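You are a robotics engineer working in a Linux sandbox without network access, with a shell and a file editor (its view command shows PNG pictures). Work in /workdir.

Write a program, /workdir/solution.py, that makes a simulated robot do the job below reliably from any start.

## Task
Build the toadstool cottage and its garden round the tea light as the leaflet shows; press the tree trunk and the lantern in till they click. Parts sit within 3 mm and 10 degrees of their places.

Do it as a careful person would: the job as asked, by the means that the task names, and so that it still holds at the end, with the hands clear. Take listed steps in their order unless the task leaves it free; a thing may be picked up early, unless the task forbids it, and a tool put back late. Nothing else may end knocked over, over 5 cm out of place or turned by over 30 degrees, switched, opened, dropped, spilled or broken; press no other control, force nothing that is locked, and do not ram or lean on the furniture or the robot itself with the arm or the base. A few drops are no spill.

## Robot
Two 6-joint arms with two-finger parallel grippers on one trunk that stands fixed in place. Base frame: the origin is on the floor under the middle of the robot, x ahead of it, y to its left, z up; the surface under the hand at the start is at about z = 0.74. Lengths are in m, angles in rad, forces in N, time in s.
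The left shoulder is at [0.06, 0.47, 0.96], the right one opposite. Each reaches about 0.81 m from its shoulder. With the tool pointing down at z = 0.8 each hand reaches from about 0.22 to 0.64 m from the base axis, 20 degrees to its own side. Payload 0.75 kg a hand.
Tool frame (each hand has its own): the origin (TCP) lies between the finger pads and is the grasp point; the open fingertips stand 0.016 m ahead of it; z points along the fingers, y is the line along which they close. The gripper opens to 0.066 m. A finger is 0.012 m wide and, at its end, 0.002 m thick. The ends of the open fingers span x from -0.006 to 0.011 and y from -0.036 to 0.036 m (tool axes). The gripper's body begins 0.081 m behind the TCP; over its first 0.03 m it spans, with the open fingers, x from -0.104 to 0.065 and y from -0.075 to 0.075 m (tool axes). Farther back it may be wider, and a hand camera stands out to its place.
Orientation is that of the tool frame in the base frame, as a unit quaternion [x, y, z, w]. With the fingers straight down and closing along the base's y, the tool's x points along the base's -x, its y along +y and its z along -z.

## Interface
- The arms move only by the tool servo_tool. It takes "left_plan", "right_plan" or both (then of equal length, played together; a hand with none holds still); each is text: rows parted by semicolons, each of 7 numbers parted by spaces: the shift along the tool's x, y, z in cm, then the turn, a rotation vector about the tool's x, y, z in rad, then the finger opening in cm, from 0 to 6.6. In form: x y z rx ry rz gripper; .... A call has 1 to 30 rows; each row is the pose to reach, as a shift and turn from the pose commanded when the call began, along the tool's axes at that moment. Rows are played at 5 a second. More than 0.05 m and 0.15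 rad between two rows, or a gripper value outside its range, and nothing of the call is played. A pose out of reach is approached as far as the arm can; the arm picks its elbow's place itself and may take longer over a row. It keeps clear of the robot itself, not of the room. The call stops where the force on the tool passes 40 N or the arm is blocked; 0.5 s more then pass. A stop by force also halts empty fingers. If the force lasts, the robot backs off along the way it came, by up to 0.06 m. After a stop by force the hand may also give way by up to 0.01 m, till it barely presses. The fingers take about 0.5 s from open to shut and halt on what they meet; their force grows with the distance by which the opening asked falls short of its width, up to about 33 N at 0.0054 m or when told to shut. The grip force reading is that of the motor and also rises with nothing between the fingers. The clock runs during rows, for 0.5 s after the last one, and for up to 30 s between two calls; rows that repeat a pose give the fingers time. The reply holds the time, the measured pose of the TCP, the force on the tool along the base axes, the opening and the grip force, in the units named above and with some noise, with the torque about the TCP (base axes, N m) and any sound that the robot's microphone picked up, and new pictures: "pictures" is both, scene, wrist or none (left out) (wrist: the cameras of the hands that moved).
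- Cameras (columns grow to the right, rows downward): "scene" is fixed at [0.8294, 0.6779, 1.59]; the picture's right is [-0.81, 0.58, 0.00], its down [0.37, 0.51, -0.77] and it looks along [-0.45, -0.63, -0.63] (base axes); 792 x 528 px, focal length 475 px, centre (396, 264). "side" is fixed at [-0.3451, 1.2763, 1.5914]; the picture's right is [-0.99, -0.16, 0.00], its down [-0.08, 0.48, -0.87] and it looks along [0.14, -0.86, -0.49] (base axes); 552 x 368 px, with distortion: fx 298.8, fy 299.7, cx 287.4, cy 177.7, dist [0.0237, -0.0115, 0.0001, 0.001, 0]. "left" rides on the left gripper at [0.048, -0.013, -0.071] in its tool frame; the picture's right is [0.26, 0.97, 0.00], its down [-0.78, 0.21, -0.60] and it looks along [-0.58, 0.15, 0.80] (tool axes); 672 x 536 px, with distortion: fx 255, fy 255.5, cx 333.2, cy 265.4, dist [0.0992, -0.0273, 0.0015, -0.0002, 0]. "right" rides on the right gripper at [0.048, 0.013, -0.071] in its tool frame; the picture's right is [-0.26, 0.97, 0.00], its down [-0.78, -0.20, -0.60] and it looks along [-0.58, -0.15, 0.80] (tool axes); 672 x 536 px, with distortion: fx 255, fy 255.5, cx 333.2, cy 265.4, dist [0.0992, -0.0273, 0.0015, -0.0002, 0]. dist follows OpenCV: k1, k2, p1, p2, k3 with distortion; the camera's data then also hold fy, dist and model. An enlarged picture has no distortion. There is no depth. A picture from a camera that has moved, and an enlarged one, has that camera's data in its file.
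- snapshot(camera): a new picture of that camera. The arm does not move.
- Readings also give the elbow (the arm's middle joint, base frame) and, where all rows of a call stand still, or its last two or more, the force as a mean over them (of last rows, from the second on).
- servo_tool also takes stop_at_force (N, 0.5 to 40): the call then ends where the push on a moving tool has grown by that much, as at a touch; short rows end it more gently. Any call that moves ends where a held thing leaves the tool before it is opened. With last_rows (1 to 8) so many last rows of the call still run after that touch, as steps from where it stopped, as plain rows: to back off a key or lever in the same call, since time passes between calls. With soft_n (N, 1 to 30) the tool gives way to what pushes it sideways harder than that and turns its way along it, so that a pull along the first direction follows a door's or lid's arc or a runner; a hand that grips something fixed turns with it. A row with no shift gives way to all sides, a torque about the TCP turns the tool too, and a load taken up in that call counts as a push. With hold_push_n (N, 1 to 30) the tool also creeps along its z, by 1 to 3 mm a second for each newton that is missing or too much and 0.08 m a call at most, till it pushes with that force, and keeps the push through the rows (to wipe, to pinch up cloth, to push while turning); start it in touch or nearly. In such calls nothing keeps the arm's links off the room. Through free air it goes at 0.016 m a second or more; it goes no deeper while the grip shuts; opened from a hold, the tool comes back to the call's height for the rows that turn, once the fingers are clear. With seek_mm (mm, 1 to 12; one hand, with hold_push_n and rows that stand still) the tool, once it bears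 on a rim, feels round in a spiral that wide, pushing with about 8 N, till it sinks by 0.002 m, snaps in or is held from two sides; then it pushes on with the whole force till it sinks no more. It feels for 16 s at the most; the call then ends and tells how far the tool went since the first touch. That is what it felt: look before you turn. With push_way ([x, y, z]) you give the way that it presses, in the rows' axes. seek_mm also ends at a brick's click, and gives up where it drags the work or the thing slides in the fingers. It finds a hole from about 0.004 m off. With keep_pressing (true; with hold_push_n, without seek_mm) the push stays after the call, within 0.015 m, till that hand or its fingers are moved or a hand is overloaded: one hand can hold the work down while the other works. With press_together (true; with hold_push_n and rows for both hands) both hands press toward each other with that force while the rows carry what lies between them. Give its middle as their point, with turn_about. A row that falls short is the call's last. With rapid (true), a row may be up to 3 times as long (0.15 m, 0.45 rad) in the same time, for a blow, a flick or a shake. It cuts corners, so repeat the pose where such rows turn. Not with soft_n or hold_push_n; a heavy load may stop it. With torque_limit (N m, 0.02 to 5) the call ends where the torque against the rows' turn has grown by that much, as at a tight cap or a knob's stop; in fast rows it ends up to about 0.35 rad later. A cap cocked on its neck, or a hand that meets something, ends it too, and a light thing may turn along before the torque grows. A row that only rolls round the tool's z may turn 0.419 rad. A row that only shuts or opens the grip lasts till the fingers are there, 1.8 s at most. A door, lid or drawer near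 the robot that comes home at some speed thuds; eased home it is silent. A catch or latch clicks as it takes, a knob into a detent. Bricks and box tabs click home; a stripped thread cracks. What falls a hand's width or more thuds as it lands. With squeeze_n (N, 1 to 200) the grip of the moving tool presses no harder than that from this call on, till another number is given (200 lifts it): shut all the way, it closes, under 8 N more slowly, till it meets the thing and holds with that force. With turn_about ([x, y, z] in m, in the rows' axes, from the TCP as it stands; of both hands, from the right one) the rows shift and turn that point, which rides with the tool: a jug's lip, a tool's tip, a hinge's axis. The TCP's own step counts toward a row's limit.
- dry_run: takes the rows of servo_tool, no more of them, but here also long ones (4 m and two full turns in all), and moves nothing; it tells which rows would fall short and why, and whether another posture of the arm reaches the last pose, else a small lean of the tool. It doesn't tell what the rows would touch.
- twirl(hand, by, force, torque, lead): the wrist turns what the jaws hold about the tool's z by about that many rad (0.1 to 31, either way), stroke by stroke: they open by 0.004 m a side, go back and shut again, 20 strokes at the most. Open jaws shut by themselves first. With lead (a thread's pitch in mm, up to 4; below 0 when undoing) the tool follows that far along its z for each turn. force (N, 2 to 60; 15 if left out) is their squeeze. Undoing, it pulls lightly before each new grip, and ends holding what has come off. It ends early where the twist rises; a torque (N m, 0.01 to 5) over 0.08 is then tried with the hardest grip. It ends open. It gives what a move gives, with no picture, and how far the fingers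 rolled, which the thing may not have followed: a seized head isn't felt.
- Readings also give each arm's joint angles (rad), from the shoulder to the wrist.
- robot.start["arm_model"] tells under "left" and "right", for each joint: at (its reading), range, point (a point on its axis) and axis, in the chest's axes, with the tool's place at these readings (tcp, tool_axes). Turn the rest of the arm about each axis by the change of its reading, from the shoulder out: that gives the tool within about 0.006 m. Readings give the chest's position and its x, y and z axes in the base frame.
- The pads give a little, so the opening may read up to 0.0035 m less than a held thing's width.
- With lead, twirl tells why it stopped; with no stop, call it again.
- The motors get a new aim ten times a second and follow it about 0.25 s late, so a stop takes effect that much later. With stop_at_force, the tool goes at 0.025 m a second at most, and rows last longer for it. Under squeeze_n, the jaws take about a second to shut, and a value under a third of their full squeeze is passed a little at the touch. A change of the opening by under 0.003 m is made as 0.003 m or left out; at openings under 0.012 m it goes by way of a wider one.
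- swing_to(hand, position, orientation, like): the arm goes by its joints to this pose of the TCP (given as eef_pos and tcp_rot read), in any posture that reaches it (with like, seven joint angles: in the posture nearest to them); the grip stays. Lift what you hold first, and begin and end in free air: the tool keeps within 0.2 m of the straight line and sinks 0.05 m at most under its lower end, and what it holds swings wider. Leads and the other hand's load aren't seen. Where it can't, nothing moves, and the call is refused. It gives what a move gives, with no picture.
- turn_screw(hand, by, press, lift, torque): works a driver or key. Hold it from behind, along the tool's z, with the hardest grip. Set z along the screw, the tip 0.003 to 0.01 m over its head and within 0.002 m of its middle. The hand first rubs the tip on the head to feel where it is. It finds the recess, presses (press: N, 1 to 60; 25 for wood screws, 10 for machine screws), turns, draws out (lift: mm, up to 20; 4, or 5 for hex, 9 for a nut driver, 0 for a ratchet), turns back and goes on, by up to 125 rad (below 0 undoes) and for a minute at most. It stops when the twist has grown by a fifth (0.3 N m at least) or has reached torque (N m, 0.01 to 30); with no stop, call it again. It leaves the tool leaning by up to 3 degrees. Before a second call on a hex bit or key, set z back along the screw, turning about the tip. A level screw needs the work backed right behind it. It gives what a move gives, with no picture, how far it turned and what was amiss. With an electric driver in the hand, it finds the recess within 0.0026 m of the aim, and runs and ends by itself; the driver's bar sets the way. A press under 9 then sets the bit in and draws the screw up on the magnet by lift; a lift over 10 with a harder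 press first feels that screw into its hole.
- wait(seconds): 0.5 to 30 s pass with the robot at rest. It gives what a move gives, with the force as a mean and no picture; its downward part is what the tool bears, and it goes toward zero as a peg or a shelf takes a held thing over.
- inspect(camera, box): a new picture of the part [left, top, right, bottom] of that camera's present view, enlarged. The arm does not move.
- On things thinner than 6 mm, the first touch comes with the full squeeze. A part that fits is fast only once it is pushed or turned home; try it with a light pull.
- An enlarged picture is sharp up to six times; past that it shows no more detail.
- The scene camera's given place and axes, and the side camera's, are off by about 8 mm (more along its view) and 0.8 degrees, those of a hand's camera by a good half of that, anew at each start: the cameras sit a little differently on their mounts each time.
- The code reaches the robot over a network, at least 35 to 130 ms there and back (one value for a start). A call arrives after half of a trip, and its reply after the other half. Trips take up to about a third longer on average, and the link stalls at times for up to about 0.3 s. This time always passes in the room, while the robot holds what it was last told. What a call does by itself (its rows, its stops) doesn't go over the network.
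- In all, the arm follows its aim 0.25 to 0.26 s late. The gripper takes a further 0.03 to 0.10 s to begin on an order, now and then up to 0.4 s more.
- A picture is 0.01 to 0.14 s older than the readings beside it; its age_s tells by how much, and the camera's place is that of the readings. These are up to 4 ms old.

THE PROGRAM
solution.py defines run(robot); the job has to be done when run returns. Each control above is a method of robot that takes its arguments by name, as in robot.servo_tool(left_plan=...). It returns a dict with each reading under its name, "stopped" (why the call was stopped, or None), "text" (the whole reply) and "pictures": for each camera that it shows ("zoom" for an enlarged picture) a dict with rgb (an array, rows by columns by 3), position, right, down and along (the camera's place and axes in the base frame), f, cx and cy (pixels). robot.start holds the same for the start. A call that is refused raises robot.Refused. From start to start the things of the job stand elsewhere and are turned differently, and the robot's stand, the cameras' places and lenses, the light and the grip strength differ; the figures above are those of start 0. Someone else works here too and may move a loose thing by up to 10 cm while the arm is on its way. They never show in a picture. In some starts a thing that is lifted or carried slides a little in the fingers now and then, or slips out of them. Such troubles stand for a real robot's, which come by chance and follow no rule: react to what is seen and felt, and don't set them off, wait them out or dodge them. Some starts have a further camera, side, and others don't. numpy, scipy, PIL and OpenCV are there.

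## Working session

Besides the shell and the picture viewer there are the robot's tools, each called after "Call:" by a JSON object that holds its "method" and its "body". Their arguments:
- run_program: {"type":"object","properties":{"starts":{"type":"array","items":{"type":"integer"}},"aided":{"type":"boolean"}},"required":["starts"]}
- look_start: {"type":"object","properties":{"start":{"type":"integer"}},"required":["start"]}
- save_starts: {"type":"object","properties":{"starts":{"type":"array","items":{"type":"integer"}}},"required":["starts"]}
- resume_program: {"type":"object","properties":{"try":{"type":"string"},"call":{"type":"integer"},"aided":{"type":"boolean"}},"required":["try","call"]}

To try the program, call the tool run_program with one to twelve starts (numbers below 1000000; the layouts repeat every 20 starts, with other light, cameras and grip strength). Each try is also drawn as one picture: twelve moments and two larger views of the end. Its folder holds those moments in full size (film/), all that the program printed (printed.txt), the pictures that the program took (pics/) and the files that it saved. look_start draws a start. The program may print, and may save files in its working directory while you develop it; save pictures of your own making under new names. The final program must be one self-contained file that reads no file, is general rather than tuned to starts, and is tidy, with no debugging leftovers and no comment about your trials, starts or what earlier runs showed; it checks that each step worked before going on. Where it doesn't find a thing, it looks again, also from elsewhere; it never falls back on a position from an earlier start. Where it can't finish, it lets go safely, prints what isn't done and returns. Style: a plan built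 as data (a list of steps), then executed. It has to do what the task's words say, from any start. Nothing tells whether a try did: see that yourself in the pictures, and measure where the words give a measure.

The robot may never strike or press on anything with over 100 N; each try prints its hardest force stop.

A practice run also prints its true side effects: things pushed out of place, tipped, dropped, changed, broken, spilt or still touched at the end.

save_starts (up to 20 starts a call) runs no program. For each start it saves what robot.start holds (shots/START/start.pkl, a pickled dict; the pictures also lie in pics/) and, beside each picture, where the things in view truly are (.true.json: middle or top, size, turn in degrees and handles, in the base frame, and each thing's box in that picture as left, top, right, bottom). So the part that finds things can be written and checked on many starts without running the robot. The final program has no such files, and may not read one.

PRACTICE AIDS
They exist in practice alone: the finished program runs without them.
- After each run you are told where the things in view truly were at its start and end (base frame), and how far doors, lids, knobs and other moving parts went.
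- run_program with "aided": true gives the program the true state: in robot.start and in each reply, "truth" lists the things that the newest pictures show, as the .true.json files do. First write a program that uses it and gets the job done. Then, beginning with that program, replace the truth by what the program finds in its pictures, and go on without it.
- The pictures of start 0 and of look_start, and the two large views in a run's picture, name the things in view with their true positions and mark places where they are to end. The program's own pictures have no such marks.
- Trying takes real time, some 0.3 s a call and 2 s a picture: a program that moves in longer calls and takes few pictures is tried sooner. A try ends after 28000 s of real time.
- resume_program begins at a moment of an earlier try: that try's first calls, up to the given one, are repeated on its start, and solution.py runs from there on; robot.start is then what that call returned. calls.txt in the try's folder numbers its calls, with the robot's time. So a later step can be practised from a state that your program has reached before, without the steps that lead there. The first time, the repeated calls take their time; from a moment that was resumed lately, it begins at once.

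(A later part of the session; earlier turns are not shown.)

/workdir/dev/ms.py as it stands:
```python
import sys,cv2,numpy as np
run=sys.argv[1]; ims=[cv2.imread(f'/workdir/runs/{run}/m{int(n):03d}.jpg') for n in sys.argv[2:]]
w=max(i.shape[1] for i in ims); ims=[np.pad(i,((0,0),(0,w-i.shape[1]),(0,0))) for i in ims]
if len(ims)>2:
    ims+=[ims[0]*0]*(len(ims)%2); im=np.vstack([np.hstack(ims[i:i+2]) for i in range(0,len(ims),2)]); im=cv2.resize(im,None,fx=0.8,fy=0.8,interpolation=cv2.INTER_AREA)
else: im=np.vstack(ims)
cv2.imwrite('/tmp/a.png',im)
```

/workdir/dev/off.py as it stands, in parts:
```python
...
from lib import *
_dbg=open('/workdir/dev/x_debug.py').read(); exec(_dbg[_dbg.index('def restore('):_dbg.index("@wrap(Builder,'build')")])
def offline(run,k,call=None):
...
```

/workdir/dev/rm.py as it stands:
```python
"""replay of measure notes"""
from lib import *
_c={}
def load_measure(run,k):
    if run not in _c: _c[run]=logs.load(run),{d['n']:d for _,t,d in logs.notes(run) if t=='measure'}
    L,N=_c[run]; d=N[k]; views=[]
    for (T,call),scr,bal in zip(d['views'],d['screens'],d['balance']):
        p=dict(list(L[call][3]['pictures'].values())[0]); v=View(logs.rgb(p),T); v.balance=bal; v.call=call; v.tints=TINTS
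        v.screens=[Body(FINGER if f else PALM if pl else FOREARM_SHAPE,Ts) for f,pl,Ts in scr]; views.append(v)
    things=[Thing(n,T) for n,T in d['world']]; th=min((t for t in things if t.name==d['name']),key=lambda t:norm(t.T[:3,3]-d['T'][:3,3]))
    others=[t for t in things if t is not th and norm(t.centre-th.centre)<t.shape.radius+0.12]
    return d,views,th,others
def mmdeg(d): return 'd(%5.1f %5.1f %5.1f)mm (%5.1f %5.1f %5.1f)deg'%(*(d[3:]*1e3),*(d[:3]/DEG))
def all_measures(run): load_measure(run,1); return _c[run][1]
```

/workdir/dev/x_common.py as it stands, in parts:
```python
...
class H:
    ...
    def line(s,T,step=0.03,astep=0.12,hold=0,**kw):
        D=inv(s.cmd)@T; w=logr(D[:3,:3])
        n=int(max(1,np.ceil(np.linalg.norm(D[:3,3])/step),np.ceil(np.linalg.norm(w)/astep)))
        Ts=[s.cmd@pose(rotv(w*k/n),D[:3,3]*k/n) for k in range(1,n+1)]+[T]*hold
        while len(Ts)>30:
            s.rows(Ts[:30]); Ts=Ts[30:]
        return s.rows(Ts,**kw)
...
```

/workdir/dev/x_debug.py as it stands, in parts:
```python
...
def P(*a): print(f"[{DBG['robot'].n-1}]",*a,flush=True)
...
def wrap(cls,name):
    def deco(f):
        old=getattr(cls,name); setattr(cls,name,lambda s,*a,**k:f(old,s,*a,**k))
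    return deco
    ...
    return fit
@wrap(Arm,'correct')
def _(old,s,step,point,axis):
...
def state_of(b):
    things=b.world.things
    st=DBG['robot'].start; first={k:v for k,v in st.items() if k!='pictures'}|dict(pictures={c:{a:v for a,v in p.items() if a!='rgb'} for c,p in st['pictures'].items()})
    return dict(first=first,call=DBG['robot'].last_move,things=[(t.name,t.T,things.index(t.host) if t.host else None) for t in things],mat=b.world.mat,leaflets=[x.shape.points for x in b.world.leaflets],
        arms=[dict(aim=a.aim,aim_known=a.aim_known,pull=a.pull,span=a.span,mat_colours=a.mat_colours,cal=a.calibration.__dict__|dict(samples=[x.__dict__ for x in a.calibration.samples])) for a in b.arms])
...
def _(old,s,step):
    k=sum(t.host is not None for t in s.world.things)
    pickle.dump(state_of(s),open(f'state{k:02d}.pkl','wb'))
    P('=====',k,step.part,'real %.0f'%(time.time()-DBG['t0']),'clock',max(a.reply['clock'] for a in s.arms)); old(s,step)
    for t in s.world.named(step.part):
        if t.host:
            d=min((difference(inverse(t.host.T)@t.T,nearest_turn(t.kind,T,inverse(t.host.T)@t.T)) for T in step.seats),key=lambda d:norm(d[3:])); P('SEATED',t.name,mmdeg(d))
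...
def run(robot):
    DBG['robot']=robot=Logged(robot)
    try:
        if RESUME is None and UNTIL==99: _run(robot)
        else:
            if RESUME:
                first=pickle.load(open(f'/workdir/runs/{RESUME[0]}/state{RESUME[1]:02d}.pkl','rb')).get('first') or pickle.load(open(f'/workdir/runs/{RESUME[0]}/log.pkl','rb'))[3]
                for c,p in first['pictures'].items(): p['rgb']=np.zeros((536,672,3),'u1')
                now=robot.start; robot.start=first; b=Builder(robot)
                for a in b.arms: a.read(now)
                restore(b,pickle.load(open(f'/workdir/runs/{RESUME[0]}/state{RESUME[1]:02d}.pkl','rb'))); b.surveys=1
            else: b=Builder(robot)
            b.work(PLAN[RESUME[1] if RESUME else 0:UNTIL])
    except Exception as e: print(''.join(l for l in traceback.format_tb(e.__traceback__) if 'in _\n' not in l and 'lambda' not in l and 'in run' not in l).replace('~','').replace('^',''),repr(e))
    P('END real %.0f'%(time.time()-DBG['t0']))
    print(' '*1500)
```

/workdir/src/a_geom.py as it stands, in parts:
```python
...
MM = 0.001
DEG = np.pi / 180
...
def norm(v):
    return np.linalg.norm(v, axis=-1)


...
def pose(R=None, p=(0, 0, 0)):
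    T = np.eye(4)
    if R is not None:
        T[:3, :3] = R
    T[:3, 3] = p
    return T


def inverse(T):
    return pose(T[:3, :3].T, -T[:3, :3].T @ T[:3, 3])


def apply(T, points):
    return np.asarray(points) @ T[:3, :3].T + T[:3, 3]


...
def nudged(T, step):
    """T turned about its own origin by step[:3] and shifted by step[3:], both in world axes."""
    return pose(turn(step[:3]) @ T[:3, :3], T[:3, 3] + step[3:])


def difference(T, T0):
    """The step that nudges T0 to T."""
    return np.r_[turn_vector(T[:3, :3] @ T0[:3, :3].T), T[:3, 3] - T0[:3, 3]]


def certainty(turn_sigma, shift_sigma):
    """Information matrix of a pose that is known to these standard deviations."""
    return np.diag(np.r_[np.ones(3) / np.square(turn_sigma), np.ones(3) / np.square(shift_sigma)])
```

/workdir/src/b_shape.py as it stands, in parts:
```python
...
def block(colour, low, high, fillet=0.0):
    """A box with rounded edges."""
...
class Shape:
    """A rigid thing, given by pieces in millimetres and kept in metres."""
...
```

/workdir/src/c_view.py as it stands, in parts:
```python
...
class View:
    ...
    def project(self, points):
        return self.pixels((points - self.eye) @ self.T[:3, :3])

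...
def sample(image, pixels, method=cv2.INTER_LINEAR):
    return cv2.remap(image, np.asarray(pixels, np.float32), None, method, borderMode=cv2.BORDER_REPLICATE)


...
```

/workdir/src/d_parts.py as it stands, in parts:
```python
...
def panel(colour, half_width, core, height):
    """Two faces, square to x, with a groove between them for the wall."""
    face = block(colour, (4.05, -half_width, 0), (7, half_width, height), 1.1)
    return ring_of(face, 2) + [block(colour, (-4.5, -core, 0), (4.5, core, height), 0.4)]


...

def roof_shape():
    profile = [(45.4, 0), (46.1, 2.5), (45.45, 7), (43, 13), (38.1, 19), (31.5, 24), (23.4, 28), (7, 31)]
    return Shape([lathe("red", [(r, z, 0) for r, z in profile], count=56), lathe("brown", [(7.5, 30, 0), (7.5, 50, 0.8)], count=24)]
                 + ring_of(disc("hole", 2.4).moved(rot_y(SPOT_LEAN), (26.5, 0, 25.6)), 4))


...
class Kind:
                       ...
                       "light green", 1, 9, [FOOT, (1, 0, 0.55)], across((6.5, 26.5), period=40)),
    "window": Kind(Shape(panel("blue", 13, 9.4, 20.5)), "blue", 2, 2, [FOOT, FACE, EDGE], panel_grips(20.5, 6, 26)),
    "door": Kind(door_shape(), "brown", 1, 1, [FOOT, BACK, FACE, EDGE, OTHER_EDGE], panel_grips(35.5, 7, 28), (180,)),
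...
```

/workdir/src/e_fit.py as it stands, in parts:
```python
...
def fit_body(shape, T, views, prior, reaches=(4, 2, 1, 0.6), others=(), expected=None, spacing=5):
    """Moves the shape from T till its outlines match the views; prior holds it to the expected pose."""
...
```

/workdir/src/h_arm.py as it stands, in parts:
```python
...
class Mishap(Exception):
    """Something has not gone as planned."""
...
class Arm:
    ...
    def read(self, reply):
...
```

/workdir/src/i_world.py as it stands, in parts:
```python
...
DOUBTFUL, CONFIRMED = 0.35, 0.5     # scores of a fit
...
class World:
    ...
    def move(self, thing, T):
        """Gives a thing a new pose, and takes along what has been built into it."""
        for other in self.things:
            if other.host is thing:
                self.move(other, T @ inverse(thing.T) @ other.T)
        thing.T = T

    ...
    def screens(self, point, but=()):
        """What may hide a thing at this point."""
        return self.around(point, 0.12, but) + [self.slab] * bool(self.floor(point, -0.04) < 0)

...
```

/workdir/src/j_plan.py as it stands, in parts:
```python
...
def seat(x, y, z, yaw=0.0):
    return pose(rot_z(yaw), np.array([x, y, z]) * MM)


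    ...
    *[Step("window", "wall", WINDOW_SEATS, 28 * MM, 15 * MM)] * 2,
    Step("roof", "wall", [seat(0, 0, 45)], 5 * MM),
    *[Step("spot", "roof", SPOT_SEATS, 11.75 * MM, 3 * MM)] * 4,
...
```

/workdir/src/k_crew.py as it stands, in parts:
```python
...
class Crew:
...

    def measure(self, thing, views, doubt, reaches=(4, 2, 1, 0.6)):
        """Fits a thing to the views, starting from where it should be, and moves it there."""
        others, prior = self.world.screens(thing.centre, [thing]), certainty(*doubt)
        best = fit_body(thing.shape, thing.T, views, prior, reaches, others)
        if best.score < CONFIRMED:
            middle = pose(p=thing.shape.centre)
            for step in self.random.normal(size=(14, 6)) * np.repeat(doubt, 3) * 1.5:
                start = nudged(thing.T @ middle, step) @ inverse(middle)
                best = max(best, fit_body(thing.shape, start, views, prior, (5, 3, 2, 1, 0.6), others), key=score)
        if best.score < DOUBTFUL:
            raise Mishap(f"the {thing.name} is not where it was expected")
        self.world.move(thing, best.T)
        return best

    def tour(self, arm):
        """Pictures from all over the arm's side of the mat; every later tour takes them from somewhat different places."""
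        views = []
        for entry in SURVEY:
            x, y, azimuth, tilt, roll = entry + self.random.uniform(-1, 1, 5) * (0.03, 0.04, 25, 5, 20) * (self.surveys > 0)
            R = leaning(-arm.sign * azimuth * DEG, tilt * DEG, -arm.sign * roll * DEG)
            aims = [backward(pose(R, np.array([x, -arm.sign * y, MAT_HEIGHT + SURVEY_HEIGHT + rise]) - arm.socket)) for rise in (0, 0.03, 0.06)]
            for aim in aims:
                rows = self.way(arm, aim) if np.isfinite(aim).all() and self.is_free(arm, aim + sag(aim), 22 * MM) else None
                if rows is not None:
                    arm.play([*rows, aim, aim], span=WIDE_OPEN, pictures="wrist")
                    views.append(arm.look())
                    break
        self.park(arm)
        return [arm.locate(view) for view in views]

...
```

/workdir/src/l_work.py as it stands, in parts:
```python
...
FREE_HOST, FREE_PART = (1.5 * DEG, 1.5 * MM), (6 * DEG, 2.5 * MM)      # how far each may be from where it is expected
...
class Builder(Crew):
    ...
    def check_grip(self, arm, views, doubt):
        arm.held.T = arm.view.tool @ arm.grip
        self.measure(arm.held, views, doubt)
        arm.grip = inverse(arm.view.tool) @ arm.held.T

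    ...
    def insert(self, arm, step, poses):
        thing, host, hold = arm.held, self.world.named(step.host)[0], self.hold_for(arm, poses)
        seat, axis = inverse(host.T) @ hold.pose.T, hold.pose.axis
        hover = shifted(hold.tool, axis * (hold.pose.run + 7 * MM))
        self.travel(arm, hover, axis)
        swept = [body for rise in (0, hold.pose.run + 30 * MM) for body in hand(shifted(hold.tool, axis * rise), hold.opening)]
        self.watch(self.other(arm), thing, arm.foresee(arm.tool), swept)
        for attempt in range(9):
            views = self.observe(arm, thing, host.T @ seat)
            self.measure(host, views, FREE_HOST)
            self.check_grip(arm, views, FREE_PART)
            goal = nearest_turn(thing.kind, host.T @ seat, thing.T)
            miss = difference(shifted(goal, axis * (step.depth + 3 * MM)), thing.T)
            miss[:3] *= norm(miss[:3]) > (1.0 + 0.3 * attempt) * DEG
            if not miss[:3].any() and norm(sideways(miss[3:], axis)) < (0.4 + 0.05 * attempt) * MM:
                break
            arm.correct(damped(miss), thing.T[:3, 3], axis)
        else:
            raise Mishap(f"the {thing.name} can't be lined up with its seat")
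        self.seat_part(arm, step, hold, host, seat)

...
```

Call:
{"method": "resume_program", "body": {"try": "017_start8", "call": 147}}

```text
start 8: the program ran to its end; ended at 558 s after 138 calls; force stops 0; side effects: none; picture: runs/018_start8/film.png
truly, at the start (base frame, m): electric tea light middle [0.384, -0.14, 0.764], turned 39.0 degrees; cottage wall middle [0.455, 0.165, 0.774], turned -82.0 degrees; brown door panel middle [0.379, 0.243, 0.767], turned -165.0 degrees; blue window panel middle [0.309, 0.225, 0.759], turned 67.0 degrees; blue window panel middle [0.338, 0.166, 0.759], turned 176.0 degrees; red toadstool roof middle [0.35, -0.227, 0.774], turned -101.0 degrees; white roof spot middle [0.6, 0.202, 0.75], turned 163.0 degrees; white roof spot middle [0.443, 0.331, 0.759], turned 176.0 degrees; white roof spot middle [0.578, 0.116, 0.759], turned 141.0 degrees; white roof spot middle [0.587, 0.274, 0.75], turned -147.0 degrees; large tree tier middle [0.268, 0.089, 0.757], turned -105.0 degrees; medium tree tier middle [0.6, -0.29, 0.752], turned 152.0 degrees; small tree tier middle [0.45, 0.255, 0.761], turned -90.0 degrees; white fence middle [0.545, -0.165, 0.771], turned -90.0 degrees; white fence middle [0.545, -0.24, 0.771], turned -90.0 degrees; tree trunk middle [0.545, -0.3, 0.788], turned -90.0 degrees
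truly, at the end (base frame, m): cottage wall middle [0.487, 0.024, 0.794], turned -90.0 degrees; brown door panel middle [0.462, 0.023, 0.794], turned -91.0 degrees; red toadstool roof middle [0.487, 0.024, 0.837], turned 180.0 degrees; white roof spot middle [0.6, 0.202, 0.75], turned 163.0 degrees; white roof spot middle [0.443, 0.331, 0.759], turned 176.0 degrees; white roof spot middle [0.578, 0.116, 0.759], turned 141.0 degrees; white roof spot middle [0.587, 0.274, 0.75], turned -148.0 degrees; large tree tier middle [0.268, 0.089, 0.757], turned -105.0 degrees; medium tree tier middle [0.6, -0.29, 0.752], turned 152.0 degrees; small tree tier middle [0.45, 0.255, 0.761], turned -90.0 degrees; white fence middle [0.545, -0.165, 0.771], turned -90.0 degrees; white fence middle [0.545, -0.24, 0.771], turned -90.0 degrees; tree trunk middle [0.545, -0.3, 0.788], turned -90.0 degrees; garden lantern middle [0.383, -0.327, 0.756], turned -71.0 degrees; garden base middle [0.475, 0.0, 0.762], turned -90.0 degrees; grey work board middle [0.425, 0.0, 0.751], turned -90.0 degrees
 -0.1)mm ( -0.1   0.1  -0.0)deg doubt 0.28
[125]   m48 roof s=0.92 n=668 d(  0.0   0.0  -0.1)mm ( -0.0   0.0  -0.1)deg doubt 0.06
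[126]   slide right [ 0.01  0.01 -7.46] short [-0.29  0.55  2.24] F [-0.1 -1.1  0.8] lag [ -3.04 -10.52  -2.67   2.36  -7.34  -3.15]
[129]   m49 roof s=0.93 n=682 d(  0.0   0.0   0.0)mm ( -0.0  -0.0   0.0)deg doubt 0.06
[130]   slide right [ 0.  0. -3.] short [-0.93 -1.08 -1.77] F [1.4 2.2 6.8] lag [-2.67 -8.05 -3.96  0.77 -1.1  -1.26]
[133]   m50 roof s=0.94 n=686 d( -0.2  -0.2   0.2)mm ( -0.1   0.1  -0.2)deg doubt 0.06
[134]   fingers right span 26.6 opening 26.7 grip 0.1
[135]   slide right [-0.03 -0.04 25.  ] short [-0.13 -0.5  -2.02] F [ 1.3  2.1 -1.6] lag [ -1.64 -37.92 -22.68   2.38   8.5   -3.91]
[138]   m51 wall s=0.96 n=188 d(  0.3  -0.0  -0.3)mm ( -0.4  -0.4   0.1)deg doubt 0.67
[138]   m52 roof s=0.91 n=720 d(  0.0   0.0   0.0)mm ( -0.0   0.1   0.0)deg doubt 0.06
[138] SEATED roof d(  0.7   0.1  -1.9)mm (  0.4   0.3  -0.3)deg
[138] END real 408
```

```bash
cd /workdir && cut -c1-170 runs/018_start8/printed.txt | head -120
```

```text
[0] ===== 3 window real 73 clock 314.7
[0] PICK window left [313.94 234.96  10.15] tilt 14 w 14.0 open 25.0 q [-0.61  0.35  2.19 -0.51  0.58  1.71]
[4]   m1 window s=0.97 n=249 d(  0.1  -0.3   0.4)mm ( -0.2   1.3  -0.1)deg doubt 0.30
[7]   m2 window s=0.86 n=518 d( -0.3   0.2  -0.3)mm ( -0.2  -0.1   0.1)deg doubt 0.09
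[8]   correct left d(  0.8   0.1  -2.0)mm ( -0.0  -0.0   0.0)deg
[9]   correct left d( -0.3  -0.3  -0.3)mm ( -0.0  -0.0   0.0)deg
[10]   slide left [ -0.76  -0.12 -14.14] short [1.24 1.02 0.53] F [ 0.2 -1.6  2.9] lag [ 0.35 -1.82 -1.93 -3.53 -0.92  2.83]
[11]   m3 window s=0.77 n=269 d(  0.0  -0.3  -0.3)mm ( -0.4   0.4  -0.2)deg doubt 0.28
[12]   fingers left span 0.0 opening 13.0 grip 16.5
[13]   slide left [ 0.  0. 35.] short [-1.    0.39 -0.13] F [ 0.   0.4 -2.5] lag [ -0.39 -23.31 -14.74   0.73   8.39  -2.91]
[14]   m4 window s=0.77 n=212 d( -0.4  -0.7   0.5)mm ( -0.6  -0.3  -0.6)deg doubt 0.34
[14]   grip vs plan  pad in thing [ 0.39  0.5  16.05]
[14] PLACE window [491.51  57.81  42.05] tilt 14 drop 0 open 26.0 q [-0.81  0.91  0.92  0.13  1.14 -0.92]
[19]   m5 wall s=0.73 n=645 d(  0.1   0.1  -0.0)mm ( -0.0   0.1  -0.0)deg doubt 0.08
[19]   m6 window s=0.83 n=309 d( -0.5  -0.4  -2.1)mm ( -0.1  -0.2   0.3)deg doubt 0.13
[20]   correct left d(  0.7   0.0   0.9)mm (  0.0   0.0  -0.0)deg
[23]   m7 wall s=0.73 n=650 d(  0.0   0.0  -0.1)mm (  0.0  -0.0  -0.2)deg doubt 0.08
[23]   m8 window s=0.84 n=306 d(  0.1   0.1  -0.4)mm ( -0.1   0.1   0.0)deg doubt 0.14
[24]   slide left [ 0.01  0.01 -9.21] short [ 0.05  0.66 -0.07] F [ 0.2 -1.4  1.8] lag [-3.02 -5.11 -6.8   6.61  0.49 -1.22]
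[27]   m9 window s=0.80 n=290 d( -0.2  -0.1  -0.1)mm ( -0.0   0.0   0.3)deg doubt 0.15
[28]   slide left [  0.02   0.03 -26.  ] short [-0.1  -0.1  -1.37] F [-0.9  1.2  6.8] lag [ -2.17  -0.53 -11.67   3.2    3.23   0.62]
[31]   m10 window s=0.71 n=113 d(  0.4   3.4  -0.4)mm (  9.7   1.0   0.0)deg doubt 0.35
[32]   fingers left span 26.0 opening 26.0 grip 0.0
[33]   slide left [-0.02 -0.03 25.  ] short [-1.2   0.84 -3.39] F [ 0.3 -0.2 -2.8] lag [ -1.04 -39.81 -16.18  -2.97   3.41   2.98]
[36]   m11 wall s=0.75 n=737 d(  0.1  -0.0   0.0)mm ( -0.1  -0.1  -0.1)deg doubt 0.08
[36]   m12 window s=0.81 n=219 d( -0.1  -1.1   0.2)mm ( -2.6  -0.4  -0.1)deg doubt 0.25
[36] SEATED window d(  0.1   2.0  -0.6)mm (  6.8   0.5   0.7)deg
[36] ===== 4 window real 169 clock 386.7
[36] PICK window left [342.97 175.93  10.14] tilt 29 w 14.0 open 25.0 q [-0.65  0.75  1.47 -0.37  1.35  2.66]
[39]   m13 window s=0.88 n=227 d( -0.2   0.0   0.1)mm (  0.4   0.5  -0.5)deg doubt 0.32
[42]   m14 window s=0.79 n=494 d(  0.0   0.1  -0.1)mm (  0.2  -0.0   0.0)deg doubt 0.10
[43]   correct left d(  0.8  -0.1  -1.5)mm (  0.0  -0.0   0.0)deg
[44]   slide left [  0.02   0.07 -15.27] short [ 1.72 -1.2   1.36] F [-1.1  1.6  1.3] lag [-3.21 -7.03 -4.6  -2.75 -3.14 -1.45]
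[45]   m15 window s=0.74 n=264 d( -0.2   0.0  -0.1)mm (  0.2  -0.3  -0.1)deg doubt 0.30
[46]   fingers left span 0.0 opening 13.0 grip 16.7
[47]   slide left [ 0.  0. 35.] short [-1.7   1.06  0.26] F [ 0.1 -0.2 -3.4] lag [  1.36 -36.27  -6.38  -2.96   2.98   3.52]
[48]   m16 window s=0.76 n=191 d( -1.2  -0.9  -0.5)mm ( -1.2   0.1   5.3)deg doubt 0.48
[48]   grip vs plan  pad in thing [ 1.72  0.17 16.04]
[48] PLACE window [491.76   8.81  41.93] tilt 31 drop 0 open 26.0 q [-0.94  0.92  0.99  0.44  0.91 -1.12]
[53]   look right NO GRID
[54]   m17 wall s=0.76 n=745 d(  0.0  -0.0  -0.1)mm (  0.1   0.0   0.0)deg doubt 0.07
[54]   m18 window s=0.79 n=304 d( -1.6  -1.5   0.5)mm ( -0.1  -0.2  -5.6)deg doubt 0.14
[55]   correct left d(  1.2   0.5  -3.0)mm (  0.0   0.2   5.5)deg
[57]   look right NO GRID
[58]   m19 wall s=0.79 n=737 d( -0.1   0.1  -0.1)mm (  0.1  -0.1  -0.0)deg doubt 0.08
[58]   m20 window s=0.74 n=334 d( -0.0  -0.2  -0.4)mm (  0.1  -0.4  -1.3)deg doubt 0.15
[59]   correct left d( -0.1   0.1  -0.5)mm (  0.1   0.4   1.3)deg
[61]   look right NO GRID
[62]   m21 wall s=0.79 n=757 d( -0.1   0.1  -0.0)mm (  0.0   0.0  -0.1)deg doubt 0.08
[62]   m22 window s=0.72 n=337 d(  0.1  -0.2   0.0)mm (  0.1   0.1  -1.6)deg doubt 0.15
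[63]   correct left d( -0.5   0.9  -0.4)mm (  0.1   0.0   1.7)deg
[65]   look right NO GRID
[66]   m23 wall s=0.80 n=733 d(  0.2  -0.0   0.0)mm ( -0.2   0.1   0.1)deg doubt 0.08
[66]   m24 window s=0.77 n=309 d( -0.2   0.2   0.0)mm ( -0.4   0.1   2.7)deg doubt 0.16
[67]   correct left d(  0.6  -0.6   0.7)mm ( -0.2  -0.3  -2.6)deg
[69]   look right NO GRID
[70]   m25 wall s=0.80 n=771 d( -0.0  -0.1   0.0)mm (  0.0  -0.1  -0.0)deg doubt 0.07
[70]   m26 window s=0.69 n=333 d(  0.2  -0.0  -0.3)mm (  0.6  -0.4  -1.8)deg doubt 0.16
[71]   correct left d( -0.9  -0.1  -0.2)mm ( -0.0   0.0   0.0)deg
[73]   look right NO GRID
[74]   m27 wall s=0.78 n=728 d( -0.3  -0.0   0.1)mm (  0.2  -0.0  -0.1)deg doubt 0.08
[74]   m28 window s=0.71 n=336 d( -0.3   0.0   0.3)mm (  0.0   0.3   0.5)deg doubt 0.15
[75]   correct left d(  0.4   0.5  -1.5)mm ( -0.0   0.0   0.0)deg
[77]   look right NO GRID
[78]   m29 wall s=0.78 n=729 d(  0.0   0.0  -0.0)mm (  0.0  -0.0   0.1)deg doubt 0.08
[78]   m30 window s=0.74 n=338 d(  0.1  -0.1   0.2)mm ( -0.3  -0.2  -0.0)deg doubt 0.15
[79]   slide left [ 0.01 -0.   -6.33] short [0.33 0.01 0.3 ] F [0.6 1.2 1.5] lag [-3.64 -7.75 -2.89  9.58 -4.02 -6.2 ]
[81]   look right NO GRID
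[82]   m31 window s=0.78 n=324 d(  0.4  -0.1  -0.2)mm ( -0.4  -0.1   0.1)deg doubt 0.15
[83]   slide left [  0.04  -0.01 -26.  ] short [-0.15  0.96 -1.93] F [-1.2 -0.8  3.7] lag [-2.22 -5.31 -2.51  6.57 -3.38 -4.3 ]
[85]   look right NO GRID
[86]   m32 window s=0.79 n=245 d(  0.1   0.4   0.1)mm (  0.2   0.2   1.6)deg doubt 0.24
[87]   fingers left span 26.0 opening 26.0 grip 0.1
[88]   slide left [-0.04  0.01 25.  ] short [-1.38  0.44 -1.68] F [ 2.9 -3.1 -2.6] lag [ -0.82 -44.21  -7.48  -1.41  -0.68   2.27]
[90]   look right NO GRID
[91]   m33 wall s=0.84 n=567 d(  0.3   0.1  -0.1)mm ( -0.2   0.1   0.1)deg doubt 0.09
[91]   m34 window s=0.78 n=346 d(  0.0  -0.0   0.3)mm (  0.1   0.2   0.1)deg doubt 0.15
[91] SEATED window d( -0.2  -0.7   0.1)mm ( -0.2  -0.0   0.2)deg
[91] SEATED window d(  0.1   2.0  -0.6)mm (  6.8   0.5   0.7)deg
[91] ===== 5 roof real 306 clock 481.0
[91] PICK roof right [ 354.92 -217.     24.91] tilt 30 w 15.0 open 26.0 q [ 0.45  0.48  1.91  0.57  1.   -2.14]
[94]   m35 roof s=0.92 n=348 d( -0.2   0.1   0.1)mm ( -0.1  -0.1   0.0)deg doubt 0.12
[97]   m36 roof s=0.88 n=729 d(  0.2  -0.1  -0.2)mm (  0.1   0.1   0.1)deg doubt 0.06
[98]   correct right d(  0.8  -0.4  -1.8)mm (  0.0  -0.0   0.0)deg
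[99]   slide right [ -0.12   0.28 -15.91] short [-0.5   0.37  0.03] F [-0.2  1.1  0.5] lag [ 0.29 -3.74 -0.2   5.4  -2.82 -2.74]
[100]   m37 roof s=0.94 n=375 d(  0.1  -0.1   0.1)mm (  0.2   0.1   0.0)deg doubt 0.09
[101]   fingers right span 0.0 opening 13.6 grip 18.8
[102]   slide right [ 0.  0. 35.] short [ 0.2   0.54 -0.39] F [ 0.9  0.1 -3.5] lag [ -0.39 -25.35 -14.15   0.84   3.74   1.6 ]
[103]   m38 roof s=0.93 n=356 d(  0.3  -0.1   0.7)mm ( -0.1  -0.2  -0.2)deg doubt 0.10
[103]   grip vs plan  pad in thing [-0.02  0.04 44.24]
[103] PLACE roof [491.91  33.43  64.71] tilt 30 drop 0 open 26.6 q [ 0.87  0.83  0.99 -0.03  0.81  0.07]
[109]   m39 wall s=0.94 n=240 d( -0.4  -0.2   0.6)mm ( -0.2  -0.1   0.1)deg doubt 0.28
[109]   m40 roof s=0.92 n=680 d( -0.0   0.1  -0.3)mm ( -0.2   0.1   0.1)deg doubt 0.06
[110]   correct right d( -0.2   0.3  -0.8)mm (  0.0  -0.0  -0.0)deg
[113]   m41 wall s=0.93 n=234 d(  0.0  -0.0   0.1)mm ( -0.1   0.2  -0.1)deg doubt 0.33
[113]   m42 roof s=0.92 n=680 d(  0.0   0.1  -0.2)mm (  0.0   0.1   0.0)deg doubt 0.06
[114]   correct right d( -0.4  -0.4  -0.8)mm ( -0.0  -0.0  -0.0)deg
[117]   m43 wall s=0.95 n=243 d( -0.1   0.0   0.2)mm ( -0.0  -0.1   0.1)deg doubt 0.27
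[117]   m44 roof s=0.92 n=667 d( -0.0   0.0   0.1)mm (  0.0  -0.0  -0.1)deg doubt 0.06
[118]   correct right d(  0.6  -0.2  -0.5)mm ( -0.0  -0.0   0.0)deg
[121]   m45 wall s=0.95 n=241 d( -0.1  -0.0   0.1)mm (  0.2   0.0  -0.0)deg doubt 0.28
[121]   m46 roof s=0.92 n=671 d( -0.0  -0.0   0.1)mm (  0.0  -0.0   0.1)deg doubt 0.06
[122]   correct right d(  0.3  -0.3  -0.2)mm (  0.0  -0.0  -0.0)deg
[125]   m47 wall s=0.94 n=239 d( -0.0  -0.0  -0.1)mm ( -0.1   0.1  -0.0)deg doubt 0.28
[125]   m48 roof s=0.92 n=668 d(  0.0   0.0  -0.1)mm ( -0.0   0.0  -0.1)deg doubt 0.06
[126]   slide right [ 0.01  0.01 -7.46] short [-0.29  0.55  2.24] F [-0.1 -1.1  0.8] lag [ -3.04 -10.52  -2.67   2.36  -7.34  -3.15]
[129]   m49 roof s=0.93 n=682 d(  0.0   0.0   0.0)mm ( -0.0  -0.0   0.0)deg doubt 0.06
[130]   slide right [ 0.  0. -3.] short [-0.93 -1.08 -1.77] F [1.4 2.2 6.8] lag [-2.67 -8.05 -3.96  0.77 -1.1  -1.26]
[133]   m50 roof s=0.94 n=686 d( -0.2  -0.2   0.2)mm ( -0.1   0.1  -0.2)deg doubt 0.06
[134]   fingers right span 26.6 opening 26.7 grip 0.1
[135]   slide right [-0.03 -0.04 25.  ] short [-0.13 -0.5  -2.02] F [ 1.3  2.1 -1.6] lag [ -1.64 -37.92 -22.68   2.38   8.5   -3.91]
[138]   m51 wall s=0.96 n=188 d(  0.3  -0.0  -0.3)mm ( -0.4  -0.4   0.1)deg doubt 0.67
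[138]   m52 roof s=0.91 n=720 d(  0.0   0.0   0.0)mm ( -0.0   0.1   0.0)deg doubt 0.06
[138] SEATED roof d(  0.7   0.1  -1.9)mm (  0.4   0.3  -0.3)deg
[138] END real 408
                                                                                                                                                                          
```

View /workdir/runs/018_start8/film.png

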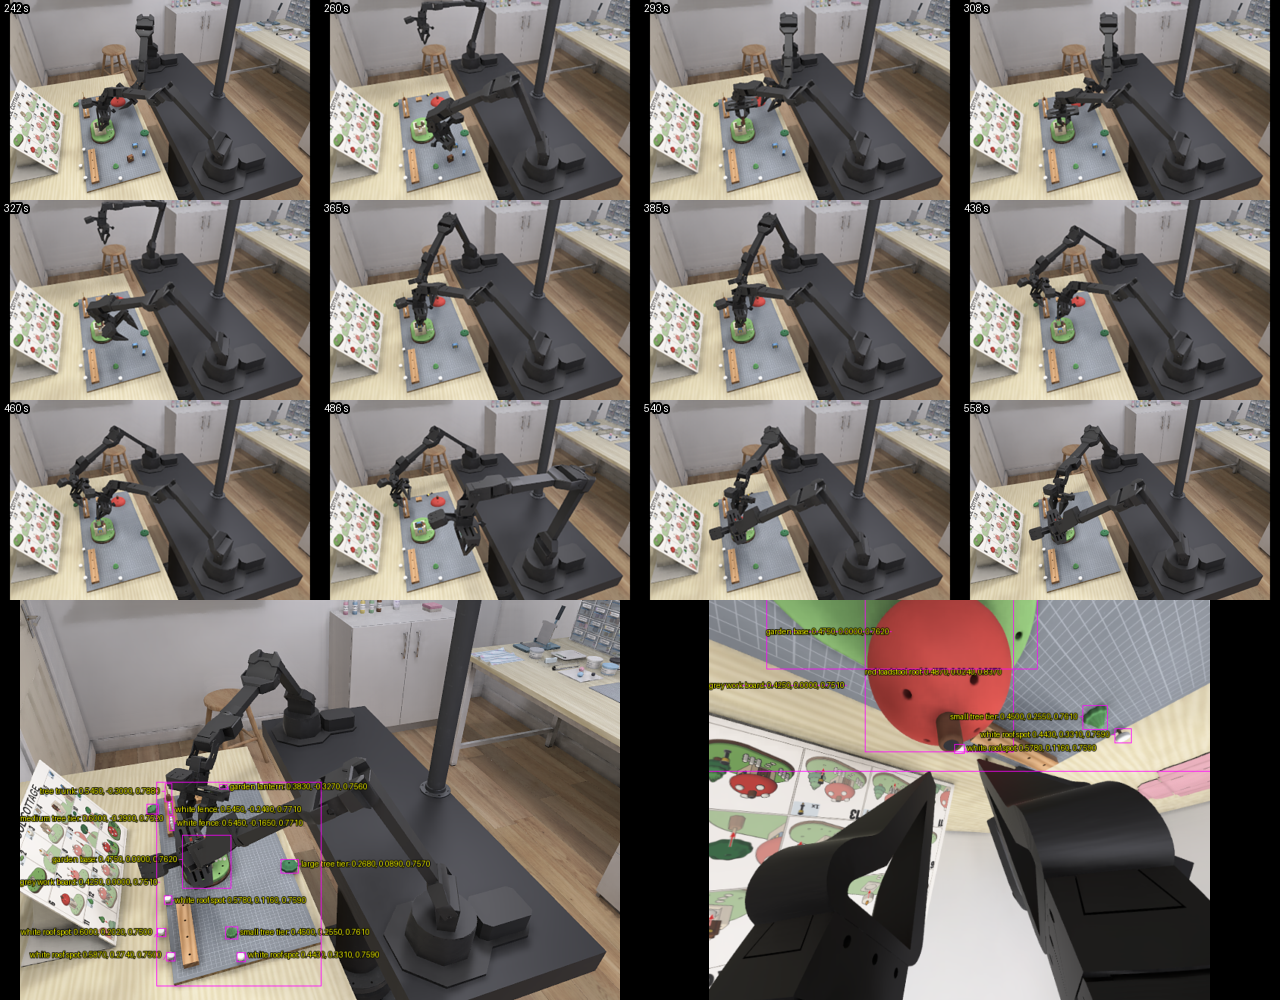

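```bash
cd /workdir && dev/py dev/ms.py 018_start8 10 12 16 20 22 52
```

```text
(no output)
```

View /tmp/a.png

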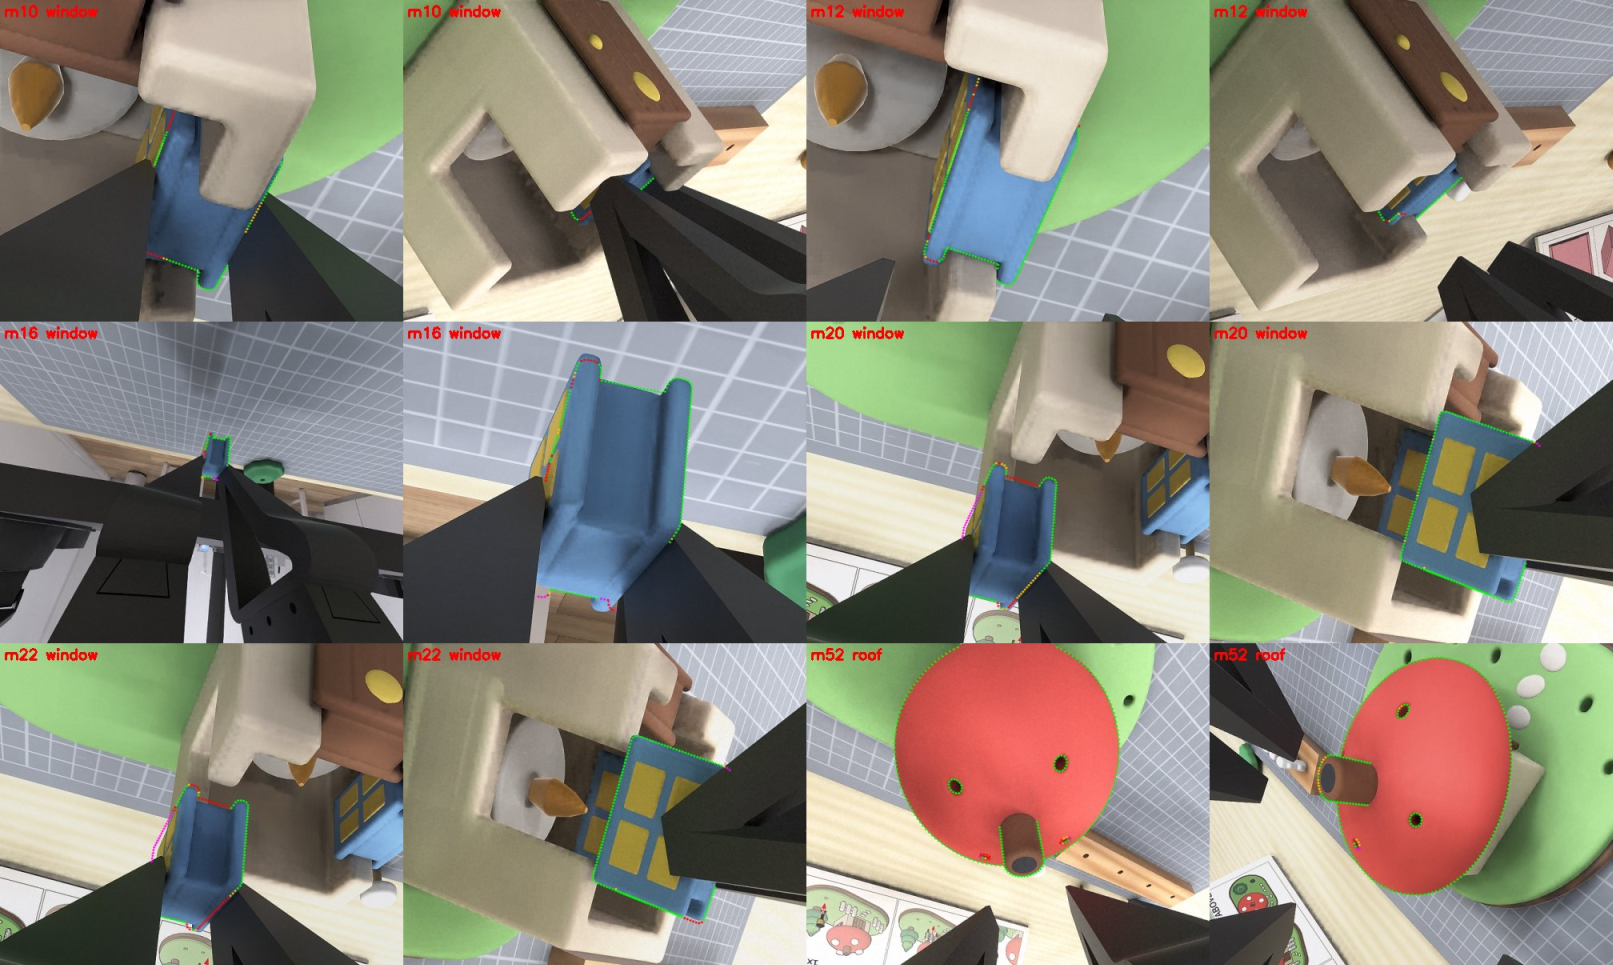

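```bash
cd /workdir && cat > /tmp/t.py <<'E'
from rm import *
ims=[]
def face(v,T,x,ys,zs,s=20):
    Y,Z=np.meshgrid(np.arange(*ys,1/s),np.arange(zs[1],zs[0],-1/s)); P=np.stack([Y*0+x,Y,Z],-1)*MM
    im=sample(v.rgb,v.project(apply(T,P)),cv2.INTER_CUBIC)[:,:,::-1].copy()
    for y in range(ys[0],ys[1],2): cv2.line(im,(int((y-ys[0])*s),0),(int((y-ys[0])*s),12 if y%10 else 25),(0,0,255),1)
    for z in range(zs[0],zs[1],2): cv2.line(im,(0,int((zs[1]-z)*s)),(12 if z%10 else 25,int((zs[1]-z)*s)),(0,0,255),1)
    return im
for k,i in ((30,3),(1,1),(13,1)):
    d,views,th,others=load_measure('018_start8',k); v=views[i]; e=apply(inverse(th.T),v.eye); print(e)
    ims.append(face(v,th.T,7.2*np.sign(e[0]),(-16,16),(-4,24),16))
cv2.imwrite('/tmp/a.png',np.hstack(ims))
E
dev/py /tmp/t.py
```

```text
[0.19 0.01 0.09]
[-0.13  0.01  0.1 ]
[-0.13  0.02  0.1 ]
```

View /tmp/a.png

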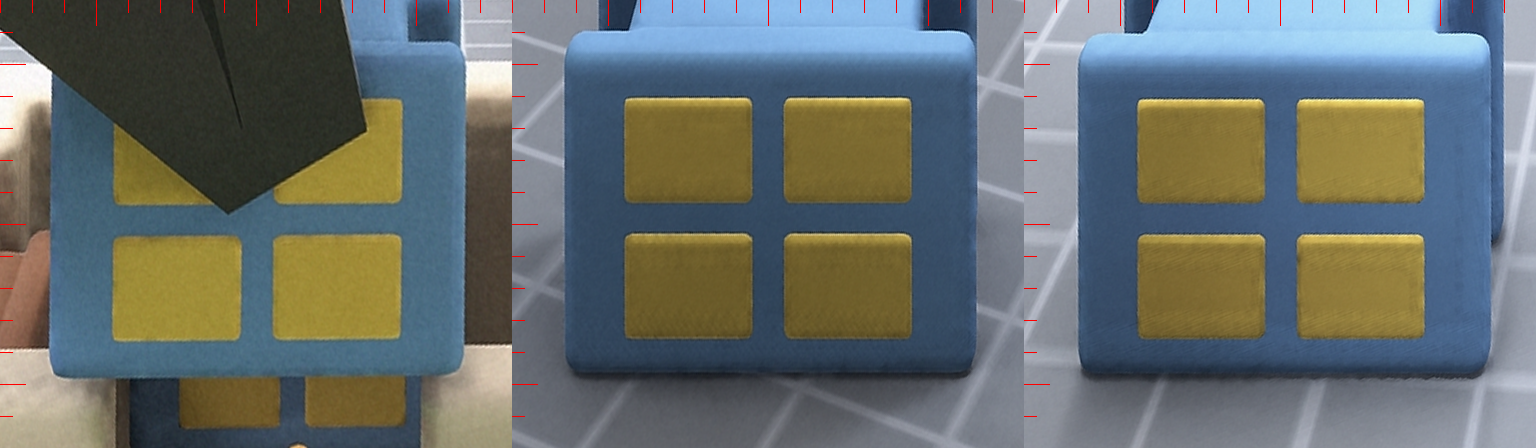

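```bash
cd /workdir && python - <<'E'
p='src/d_parts.py'; s=open(p).read()
s=s.replace('''def roof_shape():''','''def window_shape():
    panes = [block("yellow", (x * 6.5, y, z - 3.2), (x * 7.35, y * 9, z + 3.2)) for x in (-1, 1) for y in (-1, 1) for z in (6.05, 14.5)]
    return Shape(panel("blue", 13, 9.4, 20.5) + panes)


def roof_shape():''')
s=s.replace('Kind(Shape(panel("blue", 13, 9.4, 20.5)),','Kind(window_shape(),')
open(p,'w').write(s)
p='src/j_plan.py'; s=open(p).read()
s=s.replace('[seat(0, 0, 45)], 5 * MM)','[seat(0, 0, 43.1)], 7 * MM)')
open(p,'w').write(s)
E
cat > dev/t_re.py <<'E'
"""refit recorded measures from their starts"""
from rm import *
run=sys.argv[1]; name=sys.argv[2]; ks=[int(k) for k in sys.argv[3:]] or [k for k,d in all_measures(run).items() if d['name']==name]
for k in ks:
    d,views,th,others=load_measure(run,k); prior=certainty(6*DEG,2.5*MM); t=time.time()
    a=fit_body(th.shape,d['T0'],views,prior,(4,2,1,0.6),others); dt=time.time()-t
    fits=[a,fit_body(th.shape,d['T0'],views,prior,(1.5,1,0.6),others)]; middle=pose(p=th.shape.centre)
    for step in np.random.default_rng(0).normal(size=(10,6))*np.repeat((4*DEG,1*MM),3):
        fits.append(fit_body(th.shape,nudged(a.T@middle,step)@inverse(middle),views,prior,(2,1,0.6,0.6),others,expected=d['T0']))
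    b=max(fits,key=score)
    print(k,'%.2fs s=%.2f %.2f best %.2f n=%d'%(dt,a.score,fits[1].score,b.score,b.count),'best-old',mmdeg(difference(b.T,d['T'])),'best-plain',mmdeg(difference(b.T,a.T)))
E
dev/py dev/t_re.py 018_start8 window
```

```text
1 0.06s s=0.95 0.95 best 0.95 n=400 best-old d(  0.0  -0.0  -0.1)mm ( -0.5  -0.8   0.0)deg best-plain d(  0.0   0.0  -0.0)mm (  0.0   0.0   0.0)deg
2 0.10s s=0.83 0.83 best 0.83 n=785 best-old d(  0.1  -0.0   0.1)mm ( -0.2  -0.2   0.1)deg best-plain d(  0.0  -0.0  -0.0)mm ( -0.0  -0.0   0.0)deg
3 0.04s s=0.78 0.78 best 0.78 n=352 best-old d( -0.0  -0.3  -0.2)mm ( -0.5   0.2  -0.1)deg best-plain d(  0.0   0.0   0.0)mm (  0.0  -0.0   0.0)deg
4 0.04s s=0.79 0.79 best 0.79 n=252 best-old d( -0.0   0.0   0.0)mm ( -0.2   0.2  -0.1)deg best-plain d(  0.0   0.0   0.0)mm (  0.0   0.0   0.0)deg
6 0.06s s=0.83 0.65 best 0.83 n=429 best-old d( -0.0   0.0   0.0)mm (  0.1  -0.0  -0.1)deg best-plain d(  0.0  -0.0  -0.0)mm ( -0.0  -0.0  -0.0)deg
8 0.07s s=0.84 0.84 best 0.84 n=430 best-old d( -0.0  -0.0   0.0)mm (  0.0  -0.0  -0.1)deg best-plain d( -0.0  -0.0  -0.0)mm ( -0.0   0.0   0.0)deg
9 0.06s s=0.82 0.82 best 0.82 n=414 best-old d( -0.0   0.0   0.0)mm (  0.1  -0.0  -0.2)deg best-plain d(  0.0   0.0   0.0)mm (  0.0   0.0   0.0)deg
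10 0.06s s=0.70 0.70 best 0.70 n=163 best-old d( -0.3  -3.4   0.7)mm ( -9.6  -1.2  -0.5)deg best-plain d( -0.0   0.0  -0.0)mm ( -0.0  -0.0  -0.0)deg
12 0.07s s=0.66 0.58 best 0.66 n=336 best-old d( -0.2  -2.3   0.5)mm ( -6.6  -0.6  -0.4)deg best-plain d(  0.0   0.0   0.0)mm (  0.0   0.1   0.0)deg
13 0.03s s=0.89 0.89 best 0.89 n=391 best-old d(  0.0  -0.0  -0.1)mm ( -0.8   0.1  -0.2)deg best-plain d(  0.0   0.0  -0.0)mm ( -0.0  -0.0   0.0)deg
14 0.07s s=0.82 0.82 best 0.82 n=740 best-old d( -0.1  -0.1   0.1)mm ( -0.3   0.1   0.1)deg best-plain d(  0.0   0.0  -0.0)mm (  0.0  -0.0  -0.0)deg
15 0.04s s=0.77 0.77 best 0.77 n=349 best-old d( -0.2  -0.1  -0.1)mm ( -0.1   0.3   0.0)deg best-plain d(  0.0   0.0   0.0)mm (  0.0   0.0   0.0)deg
16 0.03s s=0.78 0.78 best 0.79 n=245 best-old d(  0.9   1.4   0.5)mm (  0.5   0.1  -5.7)deg best-plain d( -0.1   0.0  -0.0)mm (  0.0   0.0  -0.0)deg
18 0.06s s=0.81 0.54 best 0.81 n=451 best-old d(  0.0  -0.0   0.0)mm ( -0.1   0.0   0.0)deg best-plain d( -0.0  -0.0   0.0)mm (  0.0   0.0  -0.0)deg
20 0.06s s=0.78 0.78 best 0.79 n=488 best-old d( -0.0   0.2  -0.1)mm ( -0.0   0.1   0.7)deg best-plain d( -0.0   0.0  -0.0)mm (  0.0   0.0   0.1)deg
22 0.06s s=0.73 0.73 best 0.76 n=477 best-old d( -0.4   0.5  -0.3)mm ( -0.3   0.4   3.3)deg best-plain d( -0.4   0.3  -0.2)mm ( -0.3   0.7   2.5)deg
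24 0.06s s=0.80 0.80 best 0.81 n=478 best-old d( -0.1   0.1  -0.0)mm (  0.2   0.1   0.5)deg best-plain d( -0.0   0.0  -0.0)mm (  0.0   0.0   0.1)deg
26 0.06s s=0.73 0.73 best 0.75 n=476 best-old d( -0.4   0.3  -0.2)mm ( -0.4   0.6   2.6)deg best-plain d( -0.3   0.1  -0.1)mm ( -0.2   0.5   1.7)deg
28 0.08s s=0.77 0.77 best 0.77 n=489 best-old d( -0.1   0.2  -0.0)mm ( -0.5  -0.0   1.0)deg best-plain d( -0.0   0.0  -0.0)mm ( -0.0   0.0   0.1)deg
30 0.08s s=0.77 0.77 best 0.78 n=492 best-old d( -0.0   0.2  -0.1)mm (  0.0   0.0   0.8)deg best-plain d( -0.0   0.0  -0.0)mm ( -0.0   0.0   0.1)deg
31 0.08s s=0.81 0.81 best 0.81 n=489 best-old d( -0.1   0.2  -0.1)mm (  0.3   0.1   0.8)deg best-plain d(  0.0   0.0   0.0)mm (  0.0   0.0   0.0)deg
32 0.09s s=0.82 0.83 best 0.83 n=433 best-old d( -0.0   0.1  -0.0)mm ( -0.0   0.1   0.2)deg best-plain d( -0.0   0.0   0.0)mm (  0.1   0.0   0.1)deg
34 0.09s s=0.84 0.84 best 0.84 n=584 best-old d(  0.0   0.0   0.0)mm ( -0.1   0.1  -0.0)deg best-plain d( -0.0   0.0  -0.0)mm (  0.0  -0.0   0.0)deg
```

```bash
cd /workdir && python - <<'E'
p='src/k_crew.py'; s=open(p).read()
old=s[s.index("    def measure("):s.index("    def tour(")]
new='''    def measure(self, thing, views, doubt):
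        """Fits a thing to the views, starting from about where it should be, and moves it there."""
        others, prior, middle = self.world.screens(thing.centre, [thing]), certainty(*doubt), pose(p=thing.shape.centre)
        best = fit_body(thing.shape, thing.T, views, prior, others=others)
        for k, step in enumerate(self.random.normal(size=(24, 6)) * np.repeat(doubt, 3)):
            if k < 6 or best.score < CONFIRMED:
                origin, scale, reaches = (best.T, 0.5, (2, 1, 0.6, 0.6)) if best.score > CONFIRMED else (thing.T, 1.5, (5, 3, 2, 1, 0.6))
                start = nudged(origin @ middle, step * scale) @ inverse(middle)
                best = max(best, fit_body(thing.shape, start, views, prior, reaches, others, thing.T), key=evidence)
        if best.score < DOUBTFUL:
            raise Mishap(f"the {thing.name} is not where it was expected")
        self.world.move(thing, best.T)
        return best

    def anchor(self, views, thing):
        """Shifts the views from one camera till they show the thing just where it is."""
        others = self.world.screens(thing.centre, [thing])
        seen = fit_body(thing.shape, thing.T, views, certainty(0.1 * DEG, 0.5 * MM), (1, 0.6), others).T
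        for view in views:
            view.T = thing.T @ inverse(seen) @ view.T

'''
s=s.replace(old,new); open(p,'w').write(s)
p='src/l_work.py'; s=open(p).read()
s=s.replace('''            self.measure(host, views, FREE_HOST)
            self.check_grip(arm, views, FREE_PART)
''','''            self.measure(host, views, FREE_HOST)
            self.anchor(views[:2], host)
            self.anchor(views[2:], host)
            self.check_grip(arm, views, FREE_PART)
''')
open(p,'w').write(s)
p='dev/x_debug.py'; s=open(p).read()
s=s.replace("@wrap(Arm,'correct')","""@wrap(Crew,'anchor')
def _(old,s,views,thing):
    T0=views[0].T; old(s,views,thing); d=apply(views[0].T@inverse(T0),thing.centre)-thing.centre; d=d@T0[:3,:3]
    if norm(d[:2])>0.25e-3: P('    anchor',d*1e3)
@wrap(Arm,'correct')""")
open(p,'w').write(s)
E
ls runs/018_start8/state*; cat runs/018_start8/offset; dev/go 018_start8 5 10
```

```text
runs/018_start8/state03.pkl
runs/018_start8/state04.pkl
runs/018_start8/state05.pkl
147resume 018_start8 at call 237
2106 lines
```

```bash
cd /workdir && python - <<'E'
p='dev/x_debug.py'; s=open(p).read()
s=s.replace("""'clock',max(a.reply['clock'] for a in s.arms)); old(s,step)
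""","""'clock',max(a.reply['clock'] for a in s.arms)); old(s,step)
    pickle.dump(state_of(s),open(f'state{k+1:02d}.pkl','wb'))
""")
s=s.replace("print(' '*1500)","print(' '*1500+'.')")
open(p,'w').write(s)
E
dev/go 018_start8 5 10
```

```text
resume 018_start8 at call 237
2107 lines
```

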